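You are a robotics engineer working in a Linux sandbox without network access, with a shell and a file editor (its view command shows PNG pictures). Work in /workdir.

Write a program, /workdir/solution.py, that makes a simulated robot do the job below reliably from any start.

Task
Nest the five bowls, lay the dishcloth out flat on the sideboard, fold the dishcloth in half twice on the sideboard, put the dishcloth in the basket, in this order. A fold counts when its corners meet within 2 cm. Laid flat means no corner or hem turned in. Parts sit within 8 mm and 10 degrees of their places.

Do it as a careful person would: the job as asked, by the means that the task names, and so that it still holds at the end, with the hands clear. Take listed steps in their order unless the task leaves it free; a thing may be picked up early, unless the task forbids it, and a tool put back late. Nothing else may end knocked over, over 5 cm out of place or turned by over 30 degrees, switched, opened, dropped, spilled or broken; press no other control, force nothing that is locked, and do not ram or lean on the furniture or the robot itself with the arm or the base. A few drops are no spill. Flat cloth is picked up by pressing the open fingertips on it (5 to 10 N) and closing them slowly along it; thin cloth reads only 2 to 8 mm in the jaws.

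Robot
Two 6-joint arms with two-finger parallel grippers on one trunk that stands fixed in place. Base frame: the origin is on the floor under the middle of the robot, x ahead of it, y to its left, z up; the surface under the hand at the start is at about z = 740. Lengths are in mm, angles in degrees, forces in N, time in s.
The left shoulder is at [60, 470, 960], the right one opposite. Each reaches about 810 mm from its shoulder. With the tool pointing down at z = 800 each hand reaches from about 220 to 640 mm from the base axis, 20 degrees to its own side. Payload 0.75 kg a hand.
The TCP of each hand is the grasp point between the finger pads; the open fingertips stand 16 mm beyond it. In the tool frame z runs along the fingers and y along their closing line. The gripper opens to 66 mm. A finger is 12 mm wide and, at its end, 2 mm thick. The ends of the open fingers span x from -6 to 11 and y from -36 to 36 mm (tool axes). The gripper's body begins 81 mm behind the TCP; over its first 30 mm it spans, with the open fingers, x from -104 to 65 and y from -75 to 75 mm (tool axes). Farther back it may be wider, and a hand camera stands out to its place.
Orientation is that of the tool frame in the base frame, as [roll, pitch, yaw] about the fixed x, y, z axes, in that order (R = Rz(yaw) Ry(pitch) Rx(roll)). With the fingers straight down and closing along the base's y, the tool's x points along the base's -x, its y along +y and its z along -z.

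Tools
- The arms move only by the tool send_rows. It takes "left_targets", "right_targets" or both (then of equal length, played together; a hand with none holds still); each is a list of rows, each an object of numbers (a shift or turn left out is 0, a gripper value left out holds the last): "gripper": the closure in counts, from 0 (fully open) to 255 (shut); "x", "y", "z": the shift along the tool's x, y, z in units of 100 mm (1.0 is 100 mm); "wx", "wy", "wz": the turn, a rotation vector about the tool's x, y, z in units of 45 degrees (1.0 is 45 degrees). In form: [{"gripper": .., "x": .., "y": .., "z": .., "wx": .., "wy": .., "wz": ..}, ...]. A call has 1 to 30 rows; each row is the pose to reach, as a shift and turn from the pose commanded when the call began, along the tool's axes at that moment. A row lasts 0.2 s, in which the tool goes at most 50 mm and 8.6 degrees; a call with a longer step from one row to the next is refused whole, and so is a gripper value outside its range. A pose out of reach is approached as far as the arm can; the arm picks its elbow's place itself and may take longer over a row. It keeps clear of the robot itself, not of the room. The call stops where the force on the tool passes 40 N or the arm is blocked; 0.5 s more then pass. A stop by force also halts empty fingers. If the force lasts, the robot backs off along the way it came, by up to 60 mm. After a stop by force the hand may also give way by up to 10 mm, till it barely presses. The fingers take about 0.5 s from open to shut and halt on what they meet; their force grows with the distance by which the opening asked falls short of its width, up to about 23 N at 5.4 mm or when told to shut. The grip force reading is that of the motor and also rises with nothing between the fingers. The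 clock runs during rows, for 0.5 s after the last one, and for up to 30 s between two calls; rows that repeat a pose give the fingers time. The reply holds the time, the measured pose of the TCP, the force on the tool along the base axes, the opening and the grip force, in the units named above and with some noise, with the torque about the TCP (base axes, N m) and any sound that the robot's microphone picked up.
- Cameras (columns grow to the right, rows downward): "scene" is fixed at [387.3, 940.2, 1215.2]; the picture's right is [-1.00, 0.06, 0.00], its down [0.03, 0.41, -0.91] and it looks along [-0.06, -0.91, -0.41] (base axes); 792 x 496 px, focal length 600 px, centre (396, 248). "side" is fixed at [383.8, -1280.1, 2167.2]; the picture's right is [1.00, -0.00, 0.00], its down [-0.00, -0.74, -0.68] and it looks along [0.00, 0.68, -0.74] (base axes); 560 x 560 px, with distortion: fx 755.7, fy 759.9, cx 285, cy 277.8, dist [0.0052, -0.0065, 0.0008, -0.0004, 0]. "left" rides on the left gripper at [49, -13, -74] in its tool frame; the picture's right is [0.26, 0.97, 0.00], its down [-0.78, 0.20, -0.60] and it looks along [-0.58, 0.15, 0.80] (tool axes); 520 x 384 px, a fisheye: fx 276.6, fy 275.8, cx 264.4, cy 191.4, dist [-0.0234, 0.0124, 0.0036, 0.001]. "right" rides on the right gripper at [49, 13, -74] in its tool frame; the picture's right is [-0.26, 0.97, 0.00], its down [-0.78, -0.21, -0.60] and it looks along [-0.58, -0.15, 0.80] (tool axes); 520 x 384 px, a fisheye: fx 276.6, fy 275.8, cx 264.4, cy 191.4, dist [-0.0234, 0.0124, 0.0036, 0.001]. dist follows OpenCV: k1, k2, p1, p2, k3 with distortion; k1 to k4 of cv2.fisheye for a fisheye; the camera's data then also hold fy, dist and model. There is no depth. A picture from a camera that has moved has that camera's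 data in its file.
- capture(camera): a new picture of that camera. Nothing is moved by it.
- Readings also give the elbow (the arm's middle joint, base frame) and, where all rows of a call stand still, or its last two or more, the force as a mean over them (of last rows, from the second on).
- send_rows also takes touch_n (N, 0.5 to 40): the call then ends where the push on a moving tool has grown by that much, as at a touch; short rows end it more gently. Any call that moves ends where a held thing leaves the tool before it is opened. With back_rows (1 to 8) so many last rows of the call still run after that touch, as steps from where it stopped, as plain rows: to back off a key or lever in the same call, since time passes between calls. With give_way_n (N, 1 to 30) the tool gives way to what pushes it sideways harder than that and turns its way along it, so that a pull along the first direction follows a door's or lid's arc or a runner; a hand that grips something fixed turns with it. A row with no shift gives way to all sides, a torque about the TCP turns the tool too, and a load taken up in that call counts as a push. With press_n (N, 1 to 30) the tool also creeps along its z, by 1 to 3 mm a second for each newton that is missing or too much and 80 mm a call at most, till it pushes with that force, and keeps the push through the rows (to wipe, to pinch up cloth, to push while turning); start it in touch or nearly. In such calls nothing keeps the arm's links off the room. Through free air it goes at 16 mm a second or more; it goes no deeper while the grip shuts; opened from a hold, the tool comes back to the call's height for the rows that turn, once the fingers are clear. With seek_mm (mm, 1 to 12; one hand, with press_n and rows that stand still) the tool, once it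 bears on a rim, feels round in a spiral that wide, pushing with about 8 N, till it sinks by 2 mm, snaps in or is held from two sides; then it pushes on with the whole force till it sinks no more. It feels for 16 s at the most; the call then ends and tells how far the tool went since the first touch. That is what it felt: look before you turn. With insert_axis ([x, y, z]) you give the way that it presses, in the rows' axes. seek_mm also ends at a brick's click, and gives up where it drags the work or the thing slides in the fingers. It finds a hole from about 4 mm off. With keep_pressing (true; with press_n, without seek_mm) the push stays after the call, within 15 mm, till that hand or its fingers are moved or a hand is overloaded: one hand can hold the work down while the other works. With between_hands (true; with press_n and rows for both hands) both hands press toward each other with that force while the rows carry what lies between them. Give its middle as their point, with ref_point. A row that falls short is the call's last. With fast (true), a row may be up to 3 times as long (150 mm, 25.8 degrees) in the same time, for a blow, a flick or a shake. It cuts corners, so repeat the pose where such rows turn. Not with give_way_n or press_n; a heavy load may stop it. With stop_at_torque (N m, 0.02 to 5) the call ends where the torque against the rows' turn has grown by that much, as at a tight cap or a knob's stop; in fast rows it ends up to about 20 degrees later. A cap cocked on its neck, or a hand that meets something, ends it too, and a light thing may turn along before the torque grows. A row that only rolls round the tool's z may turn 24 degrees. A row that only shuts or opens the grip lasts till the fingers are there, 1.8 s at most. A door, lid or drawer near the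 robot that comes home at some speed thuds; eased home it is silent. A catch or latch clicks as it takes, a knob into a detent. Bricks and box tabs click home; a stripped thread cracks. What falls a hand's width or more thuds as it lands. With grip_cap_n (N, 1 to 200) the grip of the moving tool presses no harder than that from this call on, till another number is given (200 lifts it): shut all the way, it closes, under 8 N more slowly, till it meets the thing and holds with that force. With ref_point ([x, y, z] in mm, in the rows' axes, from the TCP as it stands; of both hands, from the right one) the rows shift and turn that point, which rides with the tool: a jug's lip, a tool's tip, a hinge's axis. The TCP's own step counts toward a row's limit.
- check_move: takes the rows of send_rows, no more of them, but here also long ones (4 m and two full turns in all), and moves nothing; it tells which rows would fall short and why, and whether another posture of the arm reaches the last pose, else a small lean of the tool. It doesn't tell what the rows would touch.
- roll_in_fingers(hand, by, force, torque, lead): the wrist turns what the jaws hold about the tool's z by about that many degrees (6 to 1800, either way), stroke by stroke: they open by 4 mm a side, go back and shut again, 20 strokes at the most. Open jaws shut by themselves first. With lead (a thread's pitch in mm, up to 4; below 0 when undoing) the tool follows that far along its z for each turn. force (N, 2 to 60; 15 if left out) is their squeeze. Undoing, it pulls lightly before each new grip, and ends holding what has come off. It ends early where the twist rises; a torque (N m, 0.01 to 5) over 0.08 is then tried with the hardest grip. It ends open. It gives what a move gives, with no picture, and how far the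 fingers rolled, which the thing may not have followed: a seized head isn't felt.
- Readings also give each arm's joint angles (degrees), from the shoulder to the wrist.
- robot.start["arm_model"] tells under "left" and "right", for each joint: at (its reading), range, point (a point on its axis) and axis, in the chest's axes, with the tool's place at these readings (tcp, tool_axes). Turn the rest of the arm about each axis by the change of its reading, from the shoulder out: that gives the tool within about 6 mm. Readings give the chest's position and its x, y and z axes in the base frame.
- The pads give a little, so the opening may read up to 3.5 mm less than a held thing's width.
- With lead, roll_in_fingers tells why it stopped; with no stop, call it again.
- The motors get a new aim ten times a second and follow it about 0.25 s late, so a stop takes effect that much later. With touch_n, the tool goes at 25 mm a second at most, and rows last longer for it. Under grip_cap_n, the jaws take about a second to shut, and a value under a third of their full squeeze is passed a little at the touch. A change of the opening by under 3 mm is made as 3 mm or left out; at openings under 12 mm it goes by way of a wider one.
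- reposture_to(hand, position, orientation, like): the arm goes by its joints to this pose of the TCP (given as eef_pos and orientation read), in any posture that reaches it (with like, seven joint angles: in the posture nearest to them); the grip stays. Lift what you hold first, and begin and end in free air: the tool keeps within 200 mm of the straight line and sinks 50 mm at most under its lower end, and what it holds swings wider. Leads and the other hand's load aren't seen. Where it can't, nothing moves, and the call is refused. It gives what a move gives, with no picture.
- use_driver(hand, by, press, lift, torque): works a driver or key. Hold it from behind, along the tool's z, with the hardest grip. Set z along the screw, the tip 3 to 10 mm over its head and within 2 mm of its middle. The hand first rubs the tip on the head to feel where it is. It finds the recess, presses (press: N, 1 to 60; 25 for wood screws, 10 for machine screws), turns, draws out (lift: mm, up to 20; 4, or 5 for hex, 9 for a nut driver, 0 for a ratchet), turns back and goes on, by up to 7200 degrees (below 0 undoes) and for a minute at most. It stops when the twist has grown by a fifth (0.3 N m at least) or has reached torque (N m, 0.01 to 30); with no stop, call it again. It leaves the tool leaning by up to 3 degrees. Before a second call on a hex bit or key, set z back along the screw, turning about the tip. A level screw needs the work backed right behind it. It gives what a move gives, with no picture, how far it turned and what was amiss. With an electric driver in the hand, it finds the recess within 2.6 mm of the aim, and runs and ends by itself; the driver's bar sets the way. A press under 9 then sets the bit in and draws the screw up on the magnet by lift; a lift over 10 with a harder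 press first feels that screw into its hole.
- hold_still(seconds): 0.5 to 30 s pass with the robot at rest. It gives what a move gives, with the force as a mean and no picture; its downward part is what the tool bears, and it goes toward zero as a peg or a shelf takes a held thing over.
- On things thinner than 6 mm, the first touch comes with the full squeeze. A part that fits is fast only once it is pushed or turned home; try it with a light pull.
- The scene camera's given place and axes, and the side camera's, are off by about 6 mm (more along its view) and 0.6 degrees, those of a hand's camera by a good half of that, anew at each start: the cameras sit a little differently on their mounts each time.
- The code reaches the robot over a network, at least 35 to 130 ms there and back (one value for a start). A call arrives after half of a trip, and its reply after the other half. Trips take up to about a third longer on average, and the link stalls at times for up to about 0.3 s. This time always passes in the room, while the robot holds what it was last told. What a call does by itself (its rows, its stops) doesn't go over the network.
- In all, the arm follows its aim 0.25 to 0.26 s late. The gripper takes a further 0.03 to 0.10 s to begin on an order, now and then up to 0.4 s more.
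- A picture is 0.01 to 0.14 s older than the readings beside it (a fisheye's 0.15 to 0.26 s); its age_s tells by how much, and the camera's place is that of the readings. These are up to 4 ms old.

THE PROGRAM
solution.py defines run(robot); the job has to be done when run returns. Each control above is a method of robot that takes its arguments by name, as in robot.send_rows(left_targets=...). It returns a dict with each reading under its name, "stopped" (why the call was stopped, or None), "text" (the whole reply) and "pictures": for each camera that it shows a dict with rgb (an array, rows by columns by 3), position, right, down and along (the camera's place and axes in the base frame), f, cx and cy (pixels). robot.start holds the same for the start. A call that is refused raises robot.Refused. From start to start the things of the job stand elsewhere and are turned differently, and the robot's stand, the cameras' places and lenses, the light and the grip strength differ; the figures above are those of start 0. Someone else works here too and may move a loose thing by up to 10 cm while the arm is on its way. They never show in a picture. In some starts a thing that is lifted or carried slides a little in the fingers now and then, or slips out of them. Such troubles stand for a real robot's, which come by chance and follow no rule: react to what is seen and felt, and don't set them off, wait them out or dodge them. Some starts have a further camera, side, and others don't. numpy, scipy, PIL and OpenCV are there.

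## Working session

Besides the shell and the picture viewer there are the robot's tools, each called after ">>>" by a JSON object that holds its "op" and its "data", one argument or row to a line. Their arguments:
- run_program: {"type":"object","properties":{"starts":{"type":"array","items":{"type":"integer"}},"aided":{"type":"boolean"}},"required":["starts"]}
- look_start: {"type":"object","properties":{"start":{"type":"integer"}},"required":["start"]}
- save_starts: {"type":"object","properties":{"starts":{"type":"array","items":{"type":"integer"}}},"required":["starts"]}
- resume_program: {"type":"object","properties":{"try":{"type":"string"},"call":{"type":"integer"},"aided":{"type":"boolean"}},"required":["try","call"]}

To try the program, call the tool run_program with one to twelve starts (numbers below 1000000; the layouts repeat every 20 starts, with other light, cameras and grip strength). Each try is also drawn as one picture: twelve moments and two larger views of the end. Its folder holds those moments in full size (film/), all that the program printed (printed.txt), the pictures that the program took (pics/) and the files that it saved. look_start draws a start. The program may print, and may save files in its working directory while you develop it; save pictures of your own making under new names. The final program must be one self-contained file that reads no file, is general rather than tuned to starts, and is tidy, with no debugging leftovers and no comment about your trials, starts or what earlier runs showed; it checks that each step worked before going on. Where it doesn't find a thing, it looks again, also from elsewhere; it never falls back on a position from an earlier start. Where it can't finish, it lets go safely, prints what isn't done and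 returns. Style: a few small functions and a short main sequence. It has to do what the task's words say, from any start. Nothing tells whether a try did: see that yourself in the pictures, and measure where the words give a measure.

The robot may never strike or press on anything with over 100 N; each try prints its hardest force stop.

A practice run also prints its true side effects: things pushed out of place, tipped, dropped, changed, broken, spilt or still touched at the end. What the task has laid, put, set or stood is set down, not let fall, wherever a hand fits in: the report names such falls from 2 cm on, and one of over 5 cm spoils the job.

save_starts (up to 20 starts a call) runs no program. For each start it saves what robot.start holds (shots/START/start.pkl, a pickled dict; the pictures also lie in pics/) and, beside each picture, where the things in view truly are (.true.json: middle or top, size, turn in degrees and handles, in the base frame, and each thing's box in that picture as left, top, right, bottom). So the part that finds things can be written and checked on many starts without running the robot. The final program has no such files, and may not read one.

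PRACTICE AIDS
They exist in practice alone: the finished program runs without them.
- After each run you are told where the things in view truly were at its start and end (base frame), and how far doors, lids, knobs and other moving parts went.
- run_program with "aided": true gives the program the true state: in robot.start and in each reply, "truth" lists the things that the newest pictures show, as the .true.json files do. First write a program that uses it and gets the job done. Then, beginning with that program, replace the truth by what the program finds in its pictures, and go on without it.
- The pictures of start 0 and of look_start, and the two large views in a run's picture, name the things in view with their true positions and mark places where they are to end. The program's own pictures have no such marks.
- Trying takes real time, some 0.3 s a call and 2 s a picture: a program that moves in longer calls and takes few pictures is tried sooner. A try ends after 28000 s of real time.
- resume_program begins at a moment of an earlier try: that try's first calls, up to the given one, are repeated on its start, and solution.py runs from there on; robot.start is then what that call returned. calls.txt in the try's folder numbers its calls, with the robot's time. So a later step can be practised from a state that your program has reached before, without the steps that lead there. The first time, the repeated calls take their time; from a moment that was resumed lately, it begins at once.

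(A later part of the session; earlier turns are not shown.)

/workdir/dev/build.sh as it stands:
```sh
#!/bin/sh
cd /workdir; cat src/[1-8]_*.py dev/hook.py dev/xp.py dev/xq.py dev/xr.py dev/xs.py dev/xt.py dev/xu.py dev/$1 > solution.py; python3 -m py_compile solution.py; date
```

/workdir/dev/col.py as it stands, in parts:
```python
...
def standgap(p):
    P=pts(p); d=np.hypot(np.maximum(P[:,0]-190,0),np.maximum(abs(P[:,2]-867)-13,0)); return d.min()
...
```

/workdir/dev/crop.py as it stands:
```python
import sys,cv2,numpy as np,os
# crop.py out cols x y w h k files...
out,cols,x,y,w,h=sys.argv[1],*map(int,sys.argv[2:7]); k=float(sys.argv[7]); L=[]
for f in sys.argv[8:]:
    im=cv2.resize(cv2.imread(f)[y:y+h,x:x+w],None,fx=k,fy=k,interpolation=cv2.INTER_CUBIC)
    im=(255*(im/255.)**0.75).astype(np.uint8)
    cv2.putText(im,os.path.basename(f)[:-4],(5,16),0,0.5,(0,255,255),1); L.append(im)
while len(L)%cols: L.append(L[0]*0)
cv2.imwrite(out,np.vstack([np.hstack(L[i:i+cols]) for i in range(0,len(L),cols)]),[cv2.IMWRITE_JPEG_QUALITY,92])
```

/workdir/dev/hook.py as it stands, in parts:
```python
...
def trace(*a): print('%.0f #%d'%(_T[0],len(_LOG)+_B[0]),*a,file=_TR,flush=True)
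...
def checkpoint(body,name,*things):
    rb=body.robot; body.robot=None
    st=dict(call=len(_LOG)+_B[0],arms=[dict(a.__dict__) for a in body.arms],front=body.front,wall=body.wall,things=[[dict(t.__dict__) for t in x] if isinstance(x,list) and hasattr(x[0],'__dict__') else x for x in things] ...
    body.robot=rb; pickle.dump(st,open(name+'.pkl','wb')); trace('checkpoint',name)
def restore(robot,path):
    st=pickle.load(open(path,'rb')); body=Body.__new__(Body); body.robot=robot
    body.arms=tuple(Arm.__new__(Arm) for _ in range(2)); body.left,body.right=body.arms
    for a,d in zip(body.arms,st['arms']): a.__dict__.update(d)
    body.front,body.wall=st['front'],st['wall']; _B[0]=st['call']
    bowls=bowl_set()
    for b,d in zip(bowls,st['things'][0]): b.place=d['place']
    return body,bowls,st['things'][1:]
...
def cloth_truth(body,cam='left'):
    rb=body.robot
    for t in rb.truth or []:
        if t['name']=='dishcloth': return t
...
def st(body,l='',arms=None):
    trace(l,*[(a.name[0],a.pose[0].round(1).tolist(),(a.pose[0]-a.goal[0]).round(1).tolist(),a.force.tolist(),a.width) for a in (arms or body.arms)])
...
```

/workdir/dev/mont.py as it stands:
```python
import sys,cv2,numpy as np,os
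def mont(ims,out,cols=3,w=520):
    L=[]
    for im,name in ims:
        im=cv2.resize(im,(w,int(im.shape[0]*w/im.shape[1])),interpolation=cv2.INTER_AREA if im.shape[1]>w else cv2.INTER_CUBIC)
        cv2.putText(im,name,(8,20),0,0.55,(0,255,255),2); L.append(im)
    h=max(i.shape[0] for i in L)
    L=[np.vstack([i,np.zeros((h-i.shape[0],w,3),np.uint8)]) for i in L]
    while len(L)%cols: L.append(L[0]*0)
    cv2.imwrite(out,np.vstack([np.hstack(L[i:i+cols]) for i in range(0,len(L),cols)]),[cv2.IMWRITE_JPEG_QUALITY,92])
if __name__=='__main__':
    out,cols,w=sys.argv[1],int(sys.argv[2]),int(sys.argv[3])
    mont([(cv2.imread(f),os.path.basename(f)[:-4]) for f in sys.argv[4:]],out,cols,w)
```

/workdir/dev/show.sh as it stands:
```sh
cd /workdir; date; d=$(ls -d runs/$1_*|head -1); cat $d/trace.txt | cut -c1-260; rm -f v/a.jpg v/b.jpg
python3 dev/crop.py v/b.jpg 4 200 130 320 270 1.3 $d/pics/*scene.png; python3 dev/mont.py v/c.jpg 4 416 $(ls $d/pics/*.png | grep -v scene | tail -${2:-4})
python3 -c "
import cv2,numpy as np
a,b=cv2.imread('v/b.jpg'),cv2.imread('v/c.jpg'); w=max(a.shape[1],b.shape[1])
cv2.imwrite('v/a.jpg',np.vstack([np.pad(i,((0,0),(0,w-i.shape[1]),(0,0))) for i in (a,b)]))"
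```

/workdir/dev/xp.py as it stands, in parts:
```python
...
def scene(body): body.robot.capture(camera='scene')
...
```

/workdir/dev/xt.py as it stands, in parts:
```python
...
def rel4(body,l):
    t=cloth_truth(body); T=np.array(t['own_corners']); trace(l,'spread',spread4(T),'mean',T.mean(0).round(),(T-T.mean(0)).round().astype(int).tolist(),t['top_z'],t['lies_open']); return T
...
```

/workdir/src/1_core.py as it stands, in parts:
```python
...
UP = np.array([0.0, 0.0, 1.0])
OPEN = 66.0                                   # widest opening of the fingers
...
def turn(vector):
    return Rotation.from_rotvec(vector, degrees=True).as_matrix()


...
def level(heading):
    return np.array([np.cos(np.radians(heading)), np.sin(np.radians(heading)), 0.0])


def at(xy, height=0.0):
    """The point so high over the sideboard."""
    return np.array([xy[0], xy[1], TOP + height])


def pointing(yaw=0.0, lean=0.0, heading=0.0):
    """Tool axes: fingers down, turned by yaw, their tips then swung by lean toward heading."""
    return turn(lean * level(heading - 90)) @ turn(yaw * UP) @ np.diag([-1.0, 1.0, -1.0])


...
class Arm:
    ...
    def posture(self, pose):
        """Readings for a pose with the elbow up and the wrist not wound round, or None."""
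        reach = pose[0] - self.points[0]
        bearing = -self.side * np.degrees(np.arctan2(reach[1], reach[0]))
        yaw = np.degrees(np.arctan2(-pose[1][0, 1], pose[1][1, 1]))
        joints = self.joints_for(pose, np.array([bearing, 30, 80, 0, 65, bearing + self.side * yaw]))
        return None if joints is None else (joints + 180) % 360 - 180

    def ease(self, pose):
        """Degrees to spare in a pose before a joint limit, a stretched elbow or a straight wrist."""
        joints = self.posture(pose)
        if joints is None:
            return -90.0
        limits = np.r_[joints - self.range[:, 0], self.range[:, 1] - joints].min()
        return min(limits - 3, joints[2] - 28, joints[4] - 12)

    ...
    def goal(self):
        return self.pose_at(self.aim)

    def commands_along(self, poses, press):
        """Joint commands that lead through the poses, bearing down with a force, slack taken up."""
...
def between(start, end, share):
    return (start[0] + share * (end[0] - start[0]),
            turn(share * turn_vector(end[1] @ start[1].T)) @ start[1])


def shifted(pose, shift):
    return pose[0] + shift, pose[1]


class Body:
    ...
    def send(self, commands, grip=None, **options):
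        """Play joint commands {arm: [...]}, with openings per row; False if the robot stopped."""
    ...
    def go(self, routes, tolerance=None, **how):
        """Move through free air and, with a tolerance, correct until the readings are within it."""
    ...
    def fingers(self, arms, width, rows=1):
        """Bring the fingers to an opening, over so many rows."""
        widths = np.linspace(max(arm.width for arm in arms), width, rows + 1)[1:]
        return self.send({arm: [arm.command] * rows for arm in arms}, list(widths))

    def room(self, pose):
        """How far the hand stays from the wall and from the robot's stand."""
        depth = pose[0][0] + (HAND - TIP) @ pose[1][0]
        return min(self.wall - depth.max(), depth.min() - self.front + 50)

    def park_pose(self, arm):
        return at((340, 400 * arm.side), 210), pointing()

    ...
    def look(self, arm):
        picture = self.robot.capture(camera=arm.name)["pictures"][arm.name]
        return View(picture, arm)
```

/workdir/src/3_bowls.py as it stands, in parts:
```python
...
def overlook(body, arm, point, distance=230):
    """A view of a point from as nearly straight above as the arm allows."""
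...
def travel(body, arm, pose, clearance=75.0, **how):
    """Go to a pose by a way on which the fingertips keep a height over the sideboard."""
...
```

View /workdir/v/a.jpg

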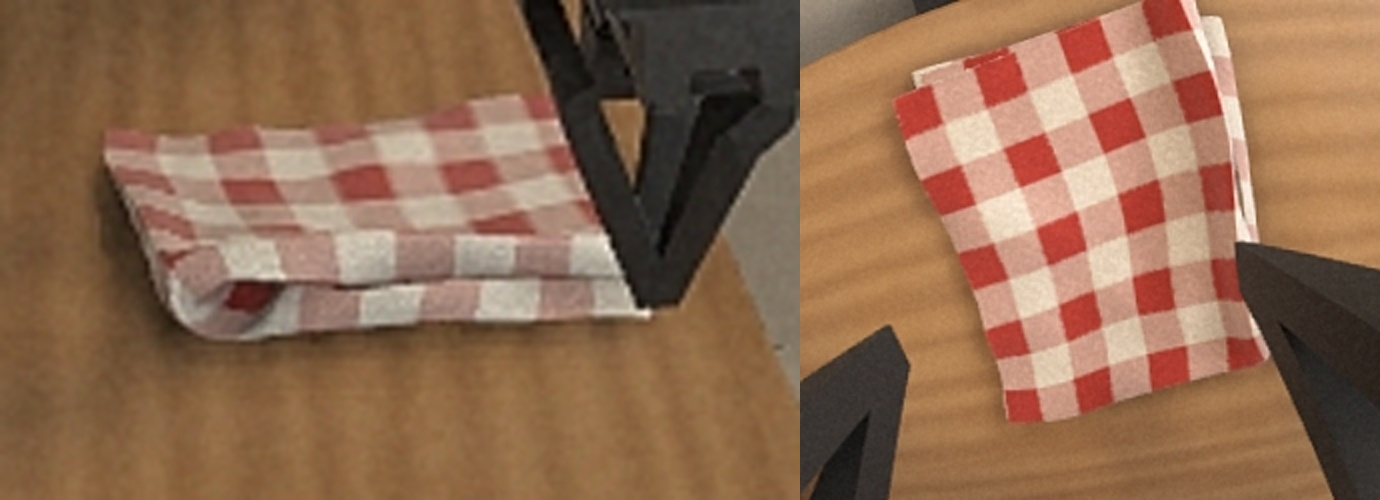

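```bash
cd /workdir && cat > dev/e7.py <<'E'
from col import *
L,R=body.arms
def pose(x,y,h,roll,lean): return at((x,y),h),turn([0,roll,0])@pointing(-90,-lean,-90)
for a in [(436,-8,15,15,30),(436,-8,15,20,30),(436,-8,15,24,33),(436,-8,15,20,25),(436,-8,100,10,30),(400,-8,200,0,20),(340,-355,215,0,0),(245,-355,215,0,0),(245,-355,170,0,0),(300,-355,130,10,0),(420,-355,70,20,0),(515,-355,18,24,0),(515,-355,18,35,0)]:
    p=pose(*a); print(a,round(R.ease(p)),round(body.room(p)),round(standgap(p)),None if R.posture(p) is None else R.posture(p).round())
E
cd dev && python3 e7.py; cd ..; cat > dev/xv.py <<'E'
def crease_pose(x,y,h,roll,lean=0): return at((x,y),h),turn([0,roll,0])@pointing(-90,-lean,-90)
def regrip(body,x,y,h=14,roll=20,lean=30,width=40):
    R=body.right; P=crease_pose(x,y,h,roll,lean)
    travel(body,R,shifted(P,-50*P[1][:,2]),clearance=70,width=width,tolerance=1.5)
    body.go({R:[P]},speed=50,tolerance=1.5); body.look(R); rel4(body,'around')
    body.fingers([R],0,rows=5); st(body,'shut',[R]); body.look(R); scene(body); rel4(body,'shut')
    return P
def basket_a(body,x,y,B=(440,-355)):
    R=body.right; go=lambda *ps,**k: body.go({R:[crease_pose(*p) for p in ps]},**k)
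    go((x-15,y,60,10,30),(x-60,y,140,0,30),(x-110,y,200,0,30),speed=70,rest=3); rel4(body,'up'); scene(body)
    go((x-110,y-60,235,0,30),(B[0]-110,B[1],235,0,30),speed=90,rest=4); rel4(body,'over'); scene(body); body.robot.capture(camera='scene')
    go((B[0]-105,B[1],175,5,30),(B[0]-70,B[1],150,12,30),speed=60,rest=0); rel4(body,'touch'); scene(body)
    go((B[0]-10,B[1],100,20,30),(B[0]+45,B[1],45,24,30),(B[0]+72,B[1],18,24,30),speed=60,rest=2); rel4(body,'low'); scene(body); st(body,'',[R])
    body.fingers([R],18); body.go({R:[shifted(R.goal,-55*R.goal[1][:,2])]},speed=60,rest=0); rel4(body,'released')
    overlook(body,R,at(B),280); scene(body); trace(cloth_truth(body)['corners'])
E
sed -i 's#dev/xu.py dev/\$1#dev/xu.py dev/xv.py dev/$1#' dev/build.sh
cat > dev/m36.py <<'E'
def main(robot):
    body,BOWLS,_=restore(robot,'/workdir/runs/065_start18/fold2.pkl')
    regrip(body,436,-8); basket_a(body,436,-8)
E
sh dev/build.sh m36.py
```

```text
(436, -8, 15, 15, 30) 10 103 189 [ 40.  57.  60.  38.  59. 114.]
(436, -8, 15, 20, 30) 7 95 194 [ 39.  60.  55.  39.  65. 117.]
(436, -8, 15, 24, 33) 5 85 198 [ 37.  62.  53.  44.  67. 116.]
(436, -8, 15, 20, 25) 4 94 196 [ 40.  63.  48.  34.  71. 122.]
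(436, -8, 100, 10, 30) 21 112 182 [ 41.  46.  64.  33.  60. 119.]
(400, -8, 200, 0, 20) 33 124 182 [ 49.  34.  63.  14.  69. 135.]
(340, -355, 215, 0, 0) 51 64 164 [ 22.  -8. 117.   0.  72. 112.]
(245, -355, 215, 0, 0) 43 -31 91 [ 31. -25. 132.   0.  73. 121.]
(245, -355, 170, 0, 0) 37 -31 59 [ 31. -21. 138.   0.  63. 121.]
(300, -355, 130, 10, 0) 48 40 97 [ 22.  -0. 127.   4.  63. 110.]
(420, -355, 70, 20, 0) 36 108 190 [ 14.  31.  95.   5.  74. 102.]
(515, -355, 18, 24, 0) 11 -1 289 [ 12.  56.  59.   5.  89. 100.]
(515, -355, 18, 35, 0) -1 -35 310 [ 11.  68.  38.   7. 109. 101.]
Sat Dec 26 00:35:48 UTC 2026
```

```bash
cd /workdir && cat >> dev/xv.py <<'E'
def basket_b(body,x,y,B=(440,-355),lean=30):
    R=body.right; go=lambda *ps,**k: body.go({R:[crease_pose(*p,lean) for p in ps]},**k)
    go((x-15,y,60,10),(x-60,y,140,0),(x-110,y,200,0),speed=70,rest=3); rel4(body,'up'); scene(body)
    go((x-110,y-60,235,0),(B[0]+85,B[1],235,0),speed=90,rest=4); rel4(body,'over'); scene(body)
    go((B[0]+85,B[1],180,-5),(B[0]+55,B[1],155,-12),speed=60,rest=0); rel4(body,'touch'); scene(body)
    go((B[0]+5,B[1],105,-20),(B[0]-45,B[1],48,-28),(B[0]-72,B[1],18,-28),speed=60,rest=2); rel4(body,'low'); scene(body); st(body,'',[R])
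    body.fingers([R],18); body.go({R:[shifted(R.goal,-55*R.goal[1][:,2])]},speed=60,rest=0); rel4(body,'released')
    overlook(body,R,at(B),280); scene(body); trace(cloth_truth(body)['corners'])
E
cat > dev/m36.py <<'E'
def main(robot):
    body,BOWLS,_=restore(robot,'/workdir/runs/065_start18/fold2.pkl')
    regrip(body,436,-8); basket_b(body,436,-8)
E
sh dev/build.sh m36.py
```

```text
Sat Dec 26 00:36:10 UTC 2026
```

>>> {"op": "resume_program", "data": {
  "try": "065_start18",
  "call": 256,
  "aided": true
}}

```text
start 18: the program ran to its end; ended at 420 s after 20 calls; force stops 0; side effects: none; picture: runs/066_start18/film.png
truly, at the start (base frame, mm): blue prep bowl middle [361.0, 168.0, 765.0], turned -100.0 degrees; green prep bowl middle [542.0, 362.0, 763.0], turned -95.0 degrees; yellow prep bowl middle [396.0, 384.0, 761.0], turned -90.0 degrees; orange prep bowl middle [585.0, 124.0, 759.0], turned -90.0 degrees; red prep bowl middle [557.0, 233.0, 757.0], turned -62.0 degrees; dishcloth middle [417.0, -27.0, 753.0], its own corners [[337.0, 77.0, 741.0], [332.0, -116.0, 741.0], [520.0, -131.0, 751.0], [513.0, 61.0, 741.0]], 40% lying open; sideboard top [448.0, -30.0, 740.0], turned 90.0 degrees; cloth basket top [440.0, -355.0, 744.0], turned -90.0 degrees; basket middle [440.0, -355.0, 762.0], turned -90.0 degrees
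truly, at the end (base frame, mm): blue prep bowl middle [361.0, 317.0, 765.0], turned -99.0 degrees; green prep bowl middle [361.0, 319.0, 767.0], turned -89.0 degrees; yellow prep bowl middle [359.0, 320.0, 769.0], turned -88.0 degrees; orange prep bowl middle [357.0, 318.0, 771.0], turned -164.0 degrees; red prep bowl middle [358.0, 317.0, 773.0], turned -56.0 degrees; dishcloth middle [357.0, 2.0, 745.0], its own corners [[267.0, -61.0, 743.0], [270.0, -57.0, 744.0], [276.0, -73.0, 746.0], [280.0, -61.0, 741.0]], 28% lying open; sideboard top [448.0, -30.0, 740.0], turned 90.0 degrees; cloth basket top [440.0, -357.0, 744.0], turned -90.0 degrees; basket middle [440.0, -357.0, 762.0], turned -90.0 degrees
```

```bash
cd /workdir && sh dev/show.sh 066
```

```text
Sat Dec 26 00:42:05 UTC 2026
393 #260 around spread 16.7 mean [283. -65. 744.] [[-7, 2, 0], [-4, 5, 0], [3, -10, 2], [7, 2, -2]] 772.0 0.27
395 #261 shut ('r', [437.0, -6.3, 753.1], [1.0, 1.7, -0.9], [-8.9, -7.5, 2.3], 0.0)
395 #263 shut spread 16.3 mean [276. -64. 744.] [[-6, 2, 0], [-3, 5, 0], [3, -10, 2], [7, 2, -2]] 772.0 0.28
400 #264 up spread 17.2 mean [273. -63. 744.] [[-6, 2, 0], [-3, 6, 0], [3, -10, 2], [7, 2, -2]] 772.0 0.28
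406 #266 over spread 17.2 mean [273. -63. 744.] [[-6, 2, 0], [-3, 6, 0], [3, -10, 2], [7, 2, -2]] 772.0 0.28
409 #268 touch spread 17.2 mean [273. -63. 744.] [[-6, 2, 0], [-3, 6, 0], [3, -10, 2], [7, 2, -2]] 772.0 0.28
413 #270 low spread 17.2 mean [273. -63. 744.] [[-6, 2, 0], [-3, 6, 0], [3, -10, 2], [7, 2, -2]] 772.0 0.28
413 #271  ('r', [370.2, -355.5, 760.0], [2.2, -0.5, 2.0], [1.2, -0.3, 2.4], 0.0)
416 #273 released spread 17.2 mean [273. -63. 744.] [[-6, 2, 0], [-3, 6, 0], [3, -10, 2], [7, 2, -2]] 772.0 0.28
420 #276 [[267.0, 64.0, 747.0], [276.0, -73.0, 746.0], [454.0, -69.0, 741.0], [433.0, 67.0, 750.0]]
```

View /workdir/v/a.jpg

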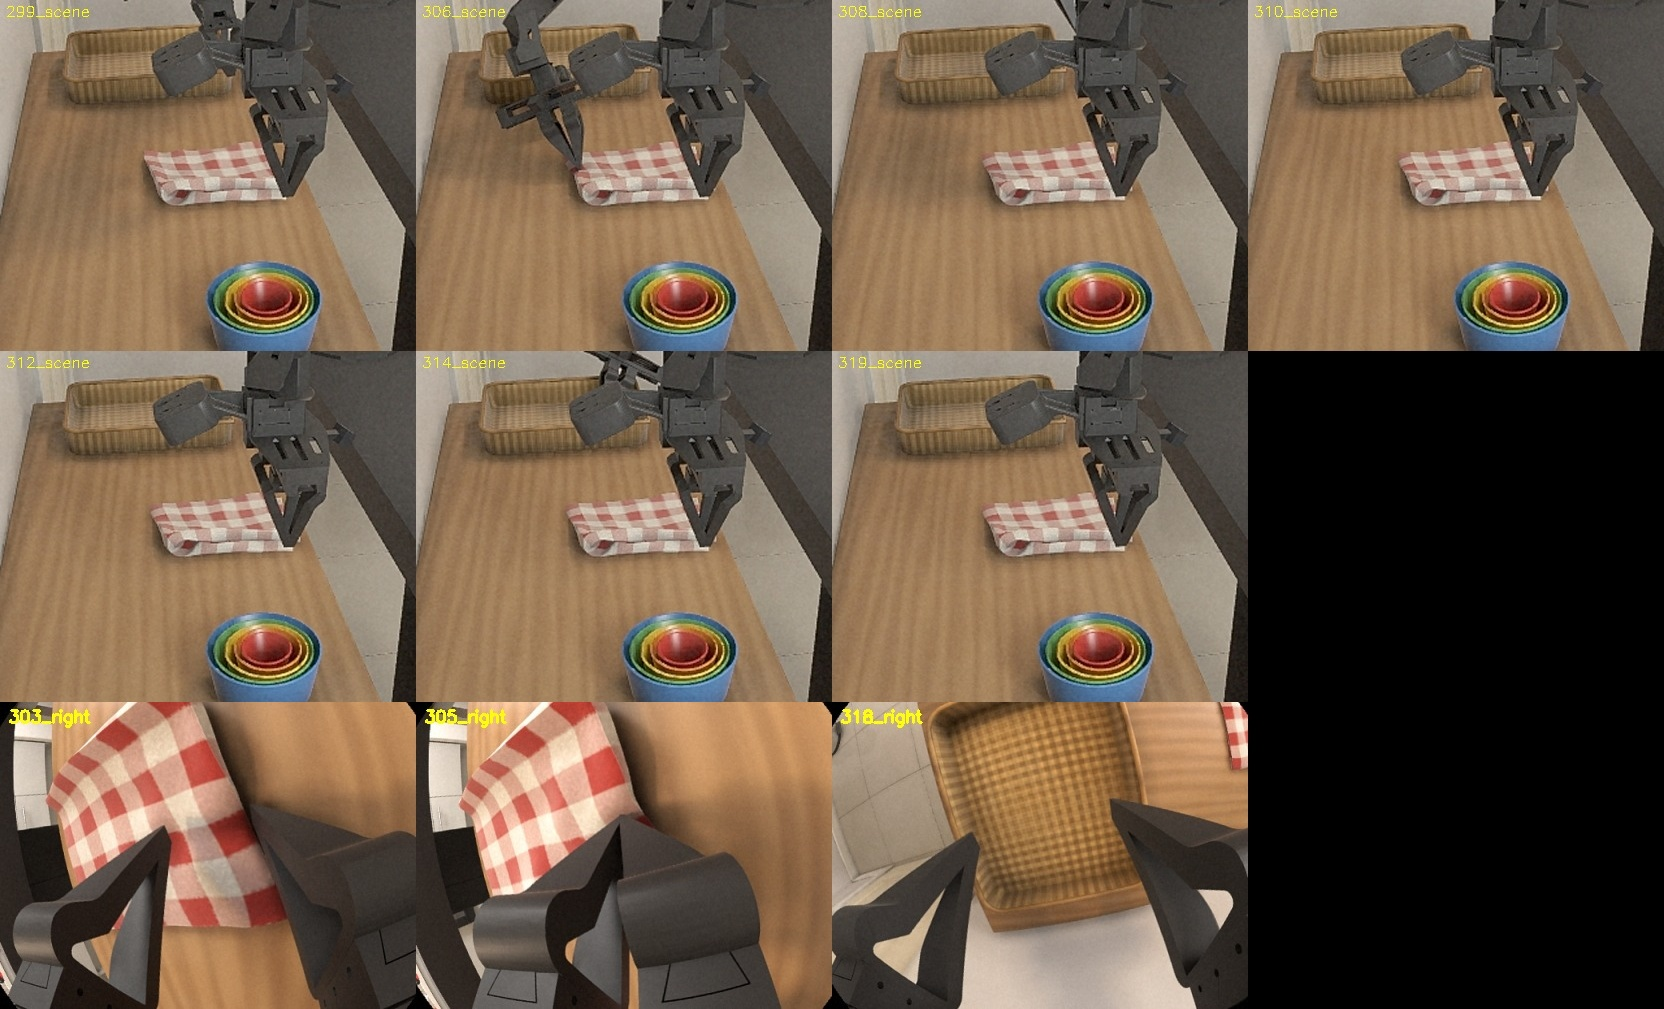

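```bash
cd /workdir && cat >> dev/xv.py <<'E'
def glide(body,a,poses,widths):
    commands,a.aim,a.lead=a.commands_along(poses,0)
    return body.send({a:commands},widths)
def scoop(body,x,y,depth=26,roll=16,lean=30,h=9):
    R=body.right; A=crease_pose(x-depth+30,y,2+33*np.sin(np.radians(roll)),roll,lean); B=crease_pose(x-depth,y,h,roll,lean)
    travel(body,R,shifted(A,45*UP),clearance=70,width=OPEN,tolerance=1.5)
    body.go({R:[A]},speed=50,tolerance=1.5); body.look(R); rel4(body,'around'); st(body,'',[R])
    ks=np.linspace(0,1,7)[1:]
    glide(body,R,[between(A,B,k) for k in ks]+[B],list(OPEN-ks*(OPEN-14))+[14]); body.look(R); st(body,'near',[R])
    body.fingers([R],0,rows=2); st(body,'shut',[R]); body.look(R); scene(body); rel4(body,'shut')
    return R.width>1
E
cat > dev/m36.py <<'E'
def main(robot):
    body,BOWLS,_=restore(robot,'/workdir/runs/065_start18/fold2.pkl')
    travel(body,body.left,body.park_pose(body.left))
    if scoop(body,452,-8): checkpoint(body,'scooped',BOWLS); basket_b(body,426,-8)
E
sh dev/build.sh m36.py
```

```text
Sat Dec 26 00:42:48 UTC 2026
```

>>> {"op": "resume_program", "data": {
  "try": "065_start18",
  "call": 256,
  "aided": true
}}

```text
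start 18: the program ran to its end; ended at 434 s after 29 calls; force stops 0; side effects: none; picture: runs/067_start18/film.png
truly, at the start (base frame, mm): blue prep bowl middle [361.0, 168.0, 765.0], turned -100.0 degrees; green prep bowl middle [542.0, 362.0, 763.0], turned -95.0 degrees; yellow prep bowl middle [396.0, 384.0, 761.0], turned -90.0 degrees; orange prep bowl middle [585.0, 124.0, 759.0], turned -90.0 degrees; red prep bowl middle [557.0, 233.0, 757.0], turned -62.0 degrees; dishcloth middle [417.0, -27.0, 753.0], its own corners [[337.0, 77.0, 741.0], [332.0, -116.0, 741.0], [520.0, -131.0, 751.0], [513.0, 61.0, 741.0]], 40% lying open; sideboard top [448.0, -30.0, 740.0], turned 90.0 degrees; cloth basket top [440.0, -355.0, 744.0], turned -90.0 degrees; basket middle [440.0, -355.0, 762.0], turned -90.0 degrees
truly, at the end (base frame, mm): blue prep bowl middle [361.0, 317.0, 765.0], turned -99.0 degrees; green prep bowl middle [361.0, 319.0, 767.0], turned -89.0 degrees; yellow prep bowl middle [359.0, 320.0, 769.0], turned -88.0 degrees; orange prep bowl middle [357.0, 318.0, 771.0], turned -164.0 degrees; red prep bowl middle [358.0, 317.0, 773.0], turned -56.0 degrees; dishcloth middle [431.0, -345.0, 757.0], its own corners [[530.0, -401.0, 745.0], [504.0, -399.0, 745.0], [483.0, -414.0, 745.0], [528.0, -393.0, 748.0]], 26% lying open; sideboard top [448.0, -30.0, 740.0], turned 90.0 degrees; cloth basket top [440.0, -357.0, 744.0], turned -90.0 degrees; basket middle [440.0, -357.0, 762.0], turned -90.0 degrees
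```

```bash
cd /workdir && sh dev/show.sh 067
```

```text
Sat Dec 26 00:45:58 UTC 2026
400 #267 around spread 16.3 mean [283. -65. 744.] [[-6, 2, 0], [-3, 5, 0], [3, -10, 2], [7, 2, -2]] 772.0 0.27
400 #267  ('r', [459.4, -8.8, 754.5], [3.4, -0.8, 3.4], [-1.2, -11.6, 24.5], 64.4)
403 #268 !! send_rows stopped in row 7 (right hand): the held thing left the tool; the commanded pose is now the measured one
403 #269 near ('r', [421.1, -1.7, 748.0], [0.0, 0.0, 0.0], [4.3, 2.7, 0.7], 13.9)
409 #270 shut ('r', [420.6, 1.7, 752.9], [-0.5, 3.4, 5.0], [-1.7, 0.2, 4.9], 6.6)
409 #272 shut spread 25.6 mean [264. -56. 743.] [[-9, 3, 0], [-6, 7, 1], [10, -13, 0], [4, 3, -2]] 772.0 0.26
409 #272 checkpoint scooped
414 #273 up spread 35.2 mean [316. -71. 770.] [[2, -1, -9], [-2, 11, -6], [-8, -14, 18], [8, 4, -2]] 948.0 0.08
420 #275 over spread 34.4 mean [ 532. -414.  807.] [[4, 0, -9], [-4, 11, -6], [-9, -15, 16], [9, 5, -2]] 986.0 0.08
423 #277 touch spread 75.0 mean [ 524. -410.  745.] [[20, 2, 0], [-13, 5, 0], [-40, -14, 0], [32, 7, 0]] 906.0 0.12
428 #279 low spread 49.7 mean [ 510. -402.  746.] [[19, 1, -1], [-7, 3, -1], [-28, -12, -1], [17, 9, 2]] 781.0 0.25
428 #280  ('r', [366.9, -351.7, 760.1], [-1.1, 3.3, 2.1], [0.7, 0.5, 4.1], 2.8)
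430 #282 released spread 49.7 mean [ 511. -402.  746.] [[19, 1, -1], [-7, 3, -1], [-28, -12, -1], [17, 9, 2]] 782.0 0.26
434 #285 [[361.0, -280.0, 752.0], [353.0, -413.0, 748.0], [530.0, -401.0, 745.0], [520.0, -279.0, 762.0]]
```

View /workdir/v/a.jpg

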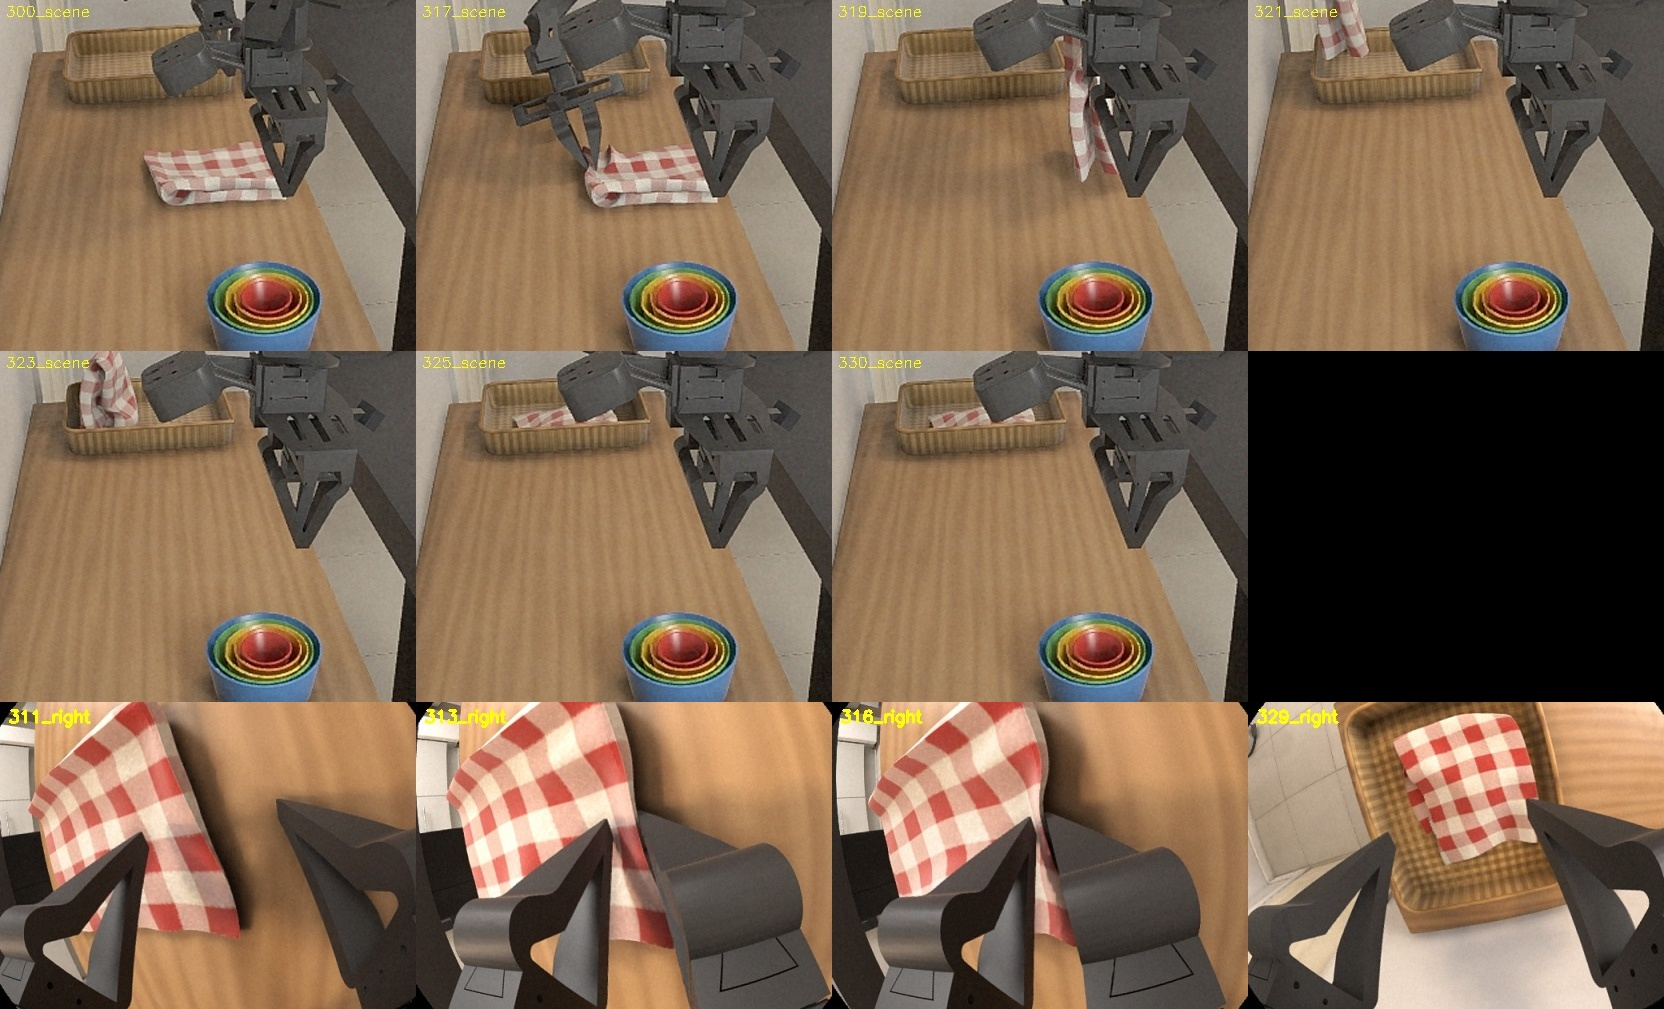

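```bash
cd /workdir
cat >> dev/xv.py <<'E'
def cpose(xy,h,heading,roll=0,lean=15):
    """heading = way the crease faces"""
    return at(xy,h),turn(roll*level(heading+90))@pointing(heading+90,lean,heading+90)
def pin_grip(body,edge,n=0,depth=32,width=52,roll=3,force=5):
    R=body.right; d=level(n)[:2]; edge=np.array(edge,float)
    A=cpose(edge+d*(width/2-depth),7,n,roll); B=cpose(edge+d*(5-depth),8,n,roll)
    travel(body,R,shifted(A,45*UP),clearance=70,width=width)
    body.go({R:[shifted(A,18*UP)]},speed=60,tolerance=1.5); free=R.load
    body.go({R:[shifted(A,4*UP)]},speed=40,rest=0)
    body.go({R:[A]},press=force*0.6,rest=2); body.look(R); rel4(body,'pinned'); st(body,R.load-free,[R])
    ks=np.linspace(0,1,7)[1:]
    commands,R.aim,R.lead=R.commands_along([between(A,B,k) for k in ks]+[B],force*0.6)
    body.send({R:commands},list(width-ks*(width-10))+[0]); st(body,R.load-free,[R]); rel4(body,'closed')
    body.fingers([R],0,rows=2); st(body,'shut',[R]); body.look(R); scene(body); rel4(body,'shut')
    return R.width>1
def basket_c(body,n=0,B=(440,-355),C=(330,-110),high=70):
    R=body.right; p=R.pose[0][:2]; C=np.array(C,float); total=-90-n
    def arc(k,h): return cpose(C+turn(k*total*UP)[:2,:2]@(p-C),h,n+k*total,10)
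    body.go({R:[arc(0.08,20),arc(0.25,35),arc(0.5,50)]},speed=50,rest=0); rel4(body,'half'); scene(body)
    body.go({R:[arc(0.75,high),arc(1,high+8)]},speed=50,rest=0); rel4(body,'turned'); scene(body)
    body.go({R:[cpose((B[0],B[1]+70),high+8,-90,10),cpose((B[0],B[1]),high-10,-90,10)]},speed=50,rest=0); rel4(body,'rim'); scene(body)
    body.go({R:[cpose((B[0],B[1]-45),35,-90,5),cpose((B[0],B[1]-66),16,-90,0)]},speed=50,rest=2); rel4(body,'low'); scene(body); st(body,'',[R])
    body.fingers([R],18); body.go({R:[shifted(R.goal,-65*R.goal[1][:,2])]},speed=60,rest=0); rel4(body,'released')
    overlook(body,R,at(B),280); scene(body); trace(cloth_truth(body)['corners'])
E
cat > dev/m36.py <<'E'
def main(robot):
    body,BOWLS,_=restore(robot,'/workdir/runs/065_start18/fold2.pkl')
    travel(body,body.left,(at((300,430),230),pointing(0,10,0)))
    if pin_grip(body,(451,-12),5): checkpoint(body,'scooped',BOWLS); basket_c(body,5)
E
sh dev/build.sh m36.py
```

```text
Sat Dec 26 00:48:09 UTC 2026
```

>>> {"op": "resume_program", "data": {
  "try": "065_start18",
  "call": 256,
  "aided": true
}}

```text
start 18: the program ran to its end; ended at 423 s after 28 calls; force stops 0; side effects: none; picture: runs/068_start18/film.png
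truly, at the start (base frame, mm): blue prep bowl middle [361.0, 168.0, 765.0], turned -100.0 degrees; green prep bowl middle [542.0, 362.0, 763.0], turned -95.0 degrees; yellow prep bowl middle [396.0, 384.0, 761.0], turned -90.0 degrees; orange prep bowl middle [585.0, 124.0, 759.0], turned -90.0 degrees; red prep bowl middle [557.0, 233.0, 757.0], turned -62.0 degrees; dishcloth middle [417.0, -27.0, 753.0], its own corners [[337.0, 77.0, 741.0], [332.0, -116.0, 741.0], [520.0, -131.0, 751.0], [513.0, 61.0, 741.0]], 40% lying open; sideboard top [448.0, -30.0, 740.0], turned 90.0 degrees; cloth basket top [440.0, -355.0, 744.0], turned -90.0 degrees; basket middle [440.0, -355.0, 762.0], turned -90.0 degrees
truly, at the end (base frame, mm): blue prep bowl middle [361.0, 317.0, 765.0], turned -99.0 degrees; green prep bowl middle [361.0, 319.0, 767.0], turned -89.0 degrees; yellow prep bowl middle [359.0, 320.0, 769.0], turned -88.0 degrees; orange prep bowl middle [357.0, 318.0, 771.0], turned -164.0 degrees; red prep bowl middle [358.0, 317.0, 773.0], turned -56.0 degrees; dishcloth middle [453.0, -362.0, 750.0], its own corners [[378.0, -284.0, 747.0], [383.0, -288.0, 748.0], [367.0, -293.0, 749.0], [383.0, -288.0, 745.0]], 27% lying open; sideboard top [448.0, -30.0, 740.0], turned 90.0 degrees; cloth basket top [440.0, -357.0, 744.0], turned -90.0 degrees; basket middle [440.0, -357.0, 762.0], turned -90.0 degrees
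```

```bash
cd /workdir && sh dev/show.sh 068
```

```text
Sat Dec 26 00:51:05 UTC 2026
400 #267 pinned spread 16.7 mean [283. -65. 744.] [[-6, 2, 0], [-4, 5, 0], [3, -10, 2], [7, 2, -2]] 772.0 0.27
400 #267 5.724235322711552 ('r', [444.6, -12.2, 746.7], [-0.4, 0.3, -0.3], [1.9, 1.1, 2.3], 52.0)
403 #268 9.47416453796703 ('r', [429.3, -13.4, 754.6], [5.2, 1.0, 6.6], [9.8, 7.8, 2.6], 6.2)
403 #268 closed spread 18.0 mean [284. -69. 744.] [[-7, 2, 0], [-4, 6, 0], [4, -10, 2], [7, 3, -2]] 776.0 0.26
404 #269 shut ('r', [427.5, -12.3, 756.7], [3.4, 2.1, 8.7], [7.6, 7.2, 5.0], 4.9)
404 #271 shut spread 17.1 mean [284. -69. 744.] [[-7, 2, 0], [-4, 5, 0], [4, -10, 2], [7, 3, -2]] 776.0 0.26
404 #271 checkpoint scooped
407 #272 half spread 16.9 mean [329. -80. 744.] [[-4, 5, 0], [1, 6, 0], [-4, -10, 2], [7, -2, -2]] 806.0 0.24
411 #274 turned spread 16.7 mean [ 358. -110.  744.] [[1, 6, 0], [5, 4, 0], [-10, -4, 2], [4, -6, -2]] 840.0 0.21
415 #276 rim spread 19.5 mean [ 368. -238.  790.] [[0, 4, 0], [6, 2, 1], [-10, -8, 2], [6, 2, -3]] 823.0 0.23
418 #278 low spread 18.5 mean [ 378. -289.  747.] [[0, 4, 0], [5, 1, 1], [-11, -6, 2], [6, 0, -2]] 781.0 0.25
418 #279  ('r', [446.7, -420.2, 764.9], [6.7, 0.8, 8.9], [-1.0, 0.9, 7.7], 3.5)
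421 #281 released spread 17.2 mean [ 378. -288.  747.] [[0, 4, 0], [5, 0, 1], [-11, -5, 2], [5, 0, -2]] 774.0 0.27
423 #284 [[367.0, -293.0, 749.0], [388.0, -459.0, 759.0], [525.0, -436.0, 764.0], [502.0, -263.0, 754.0]]
```

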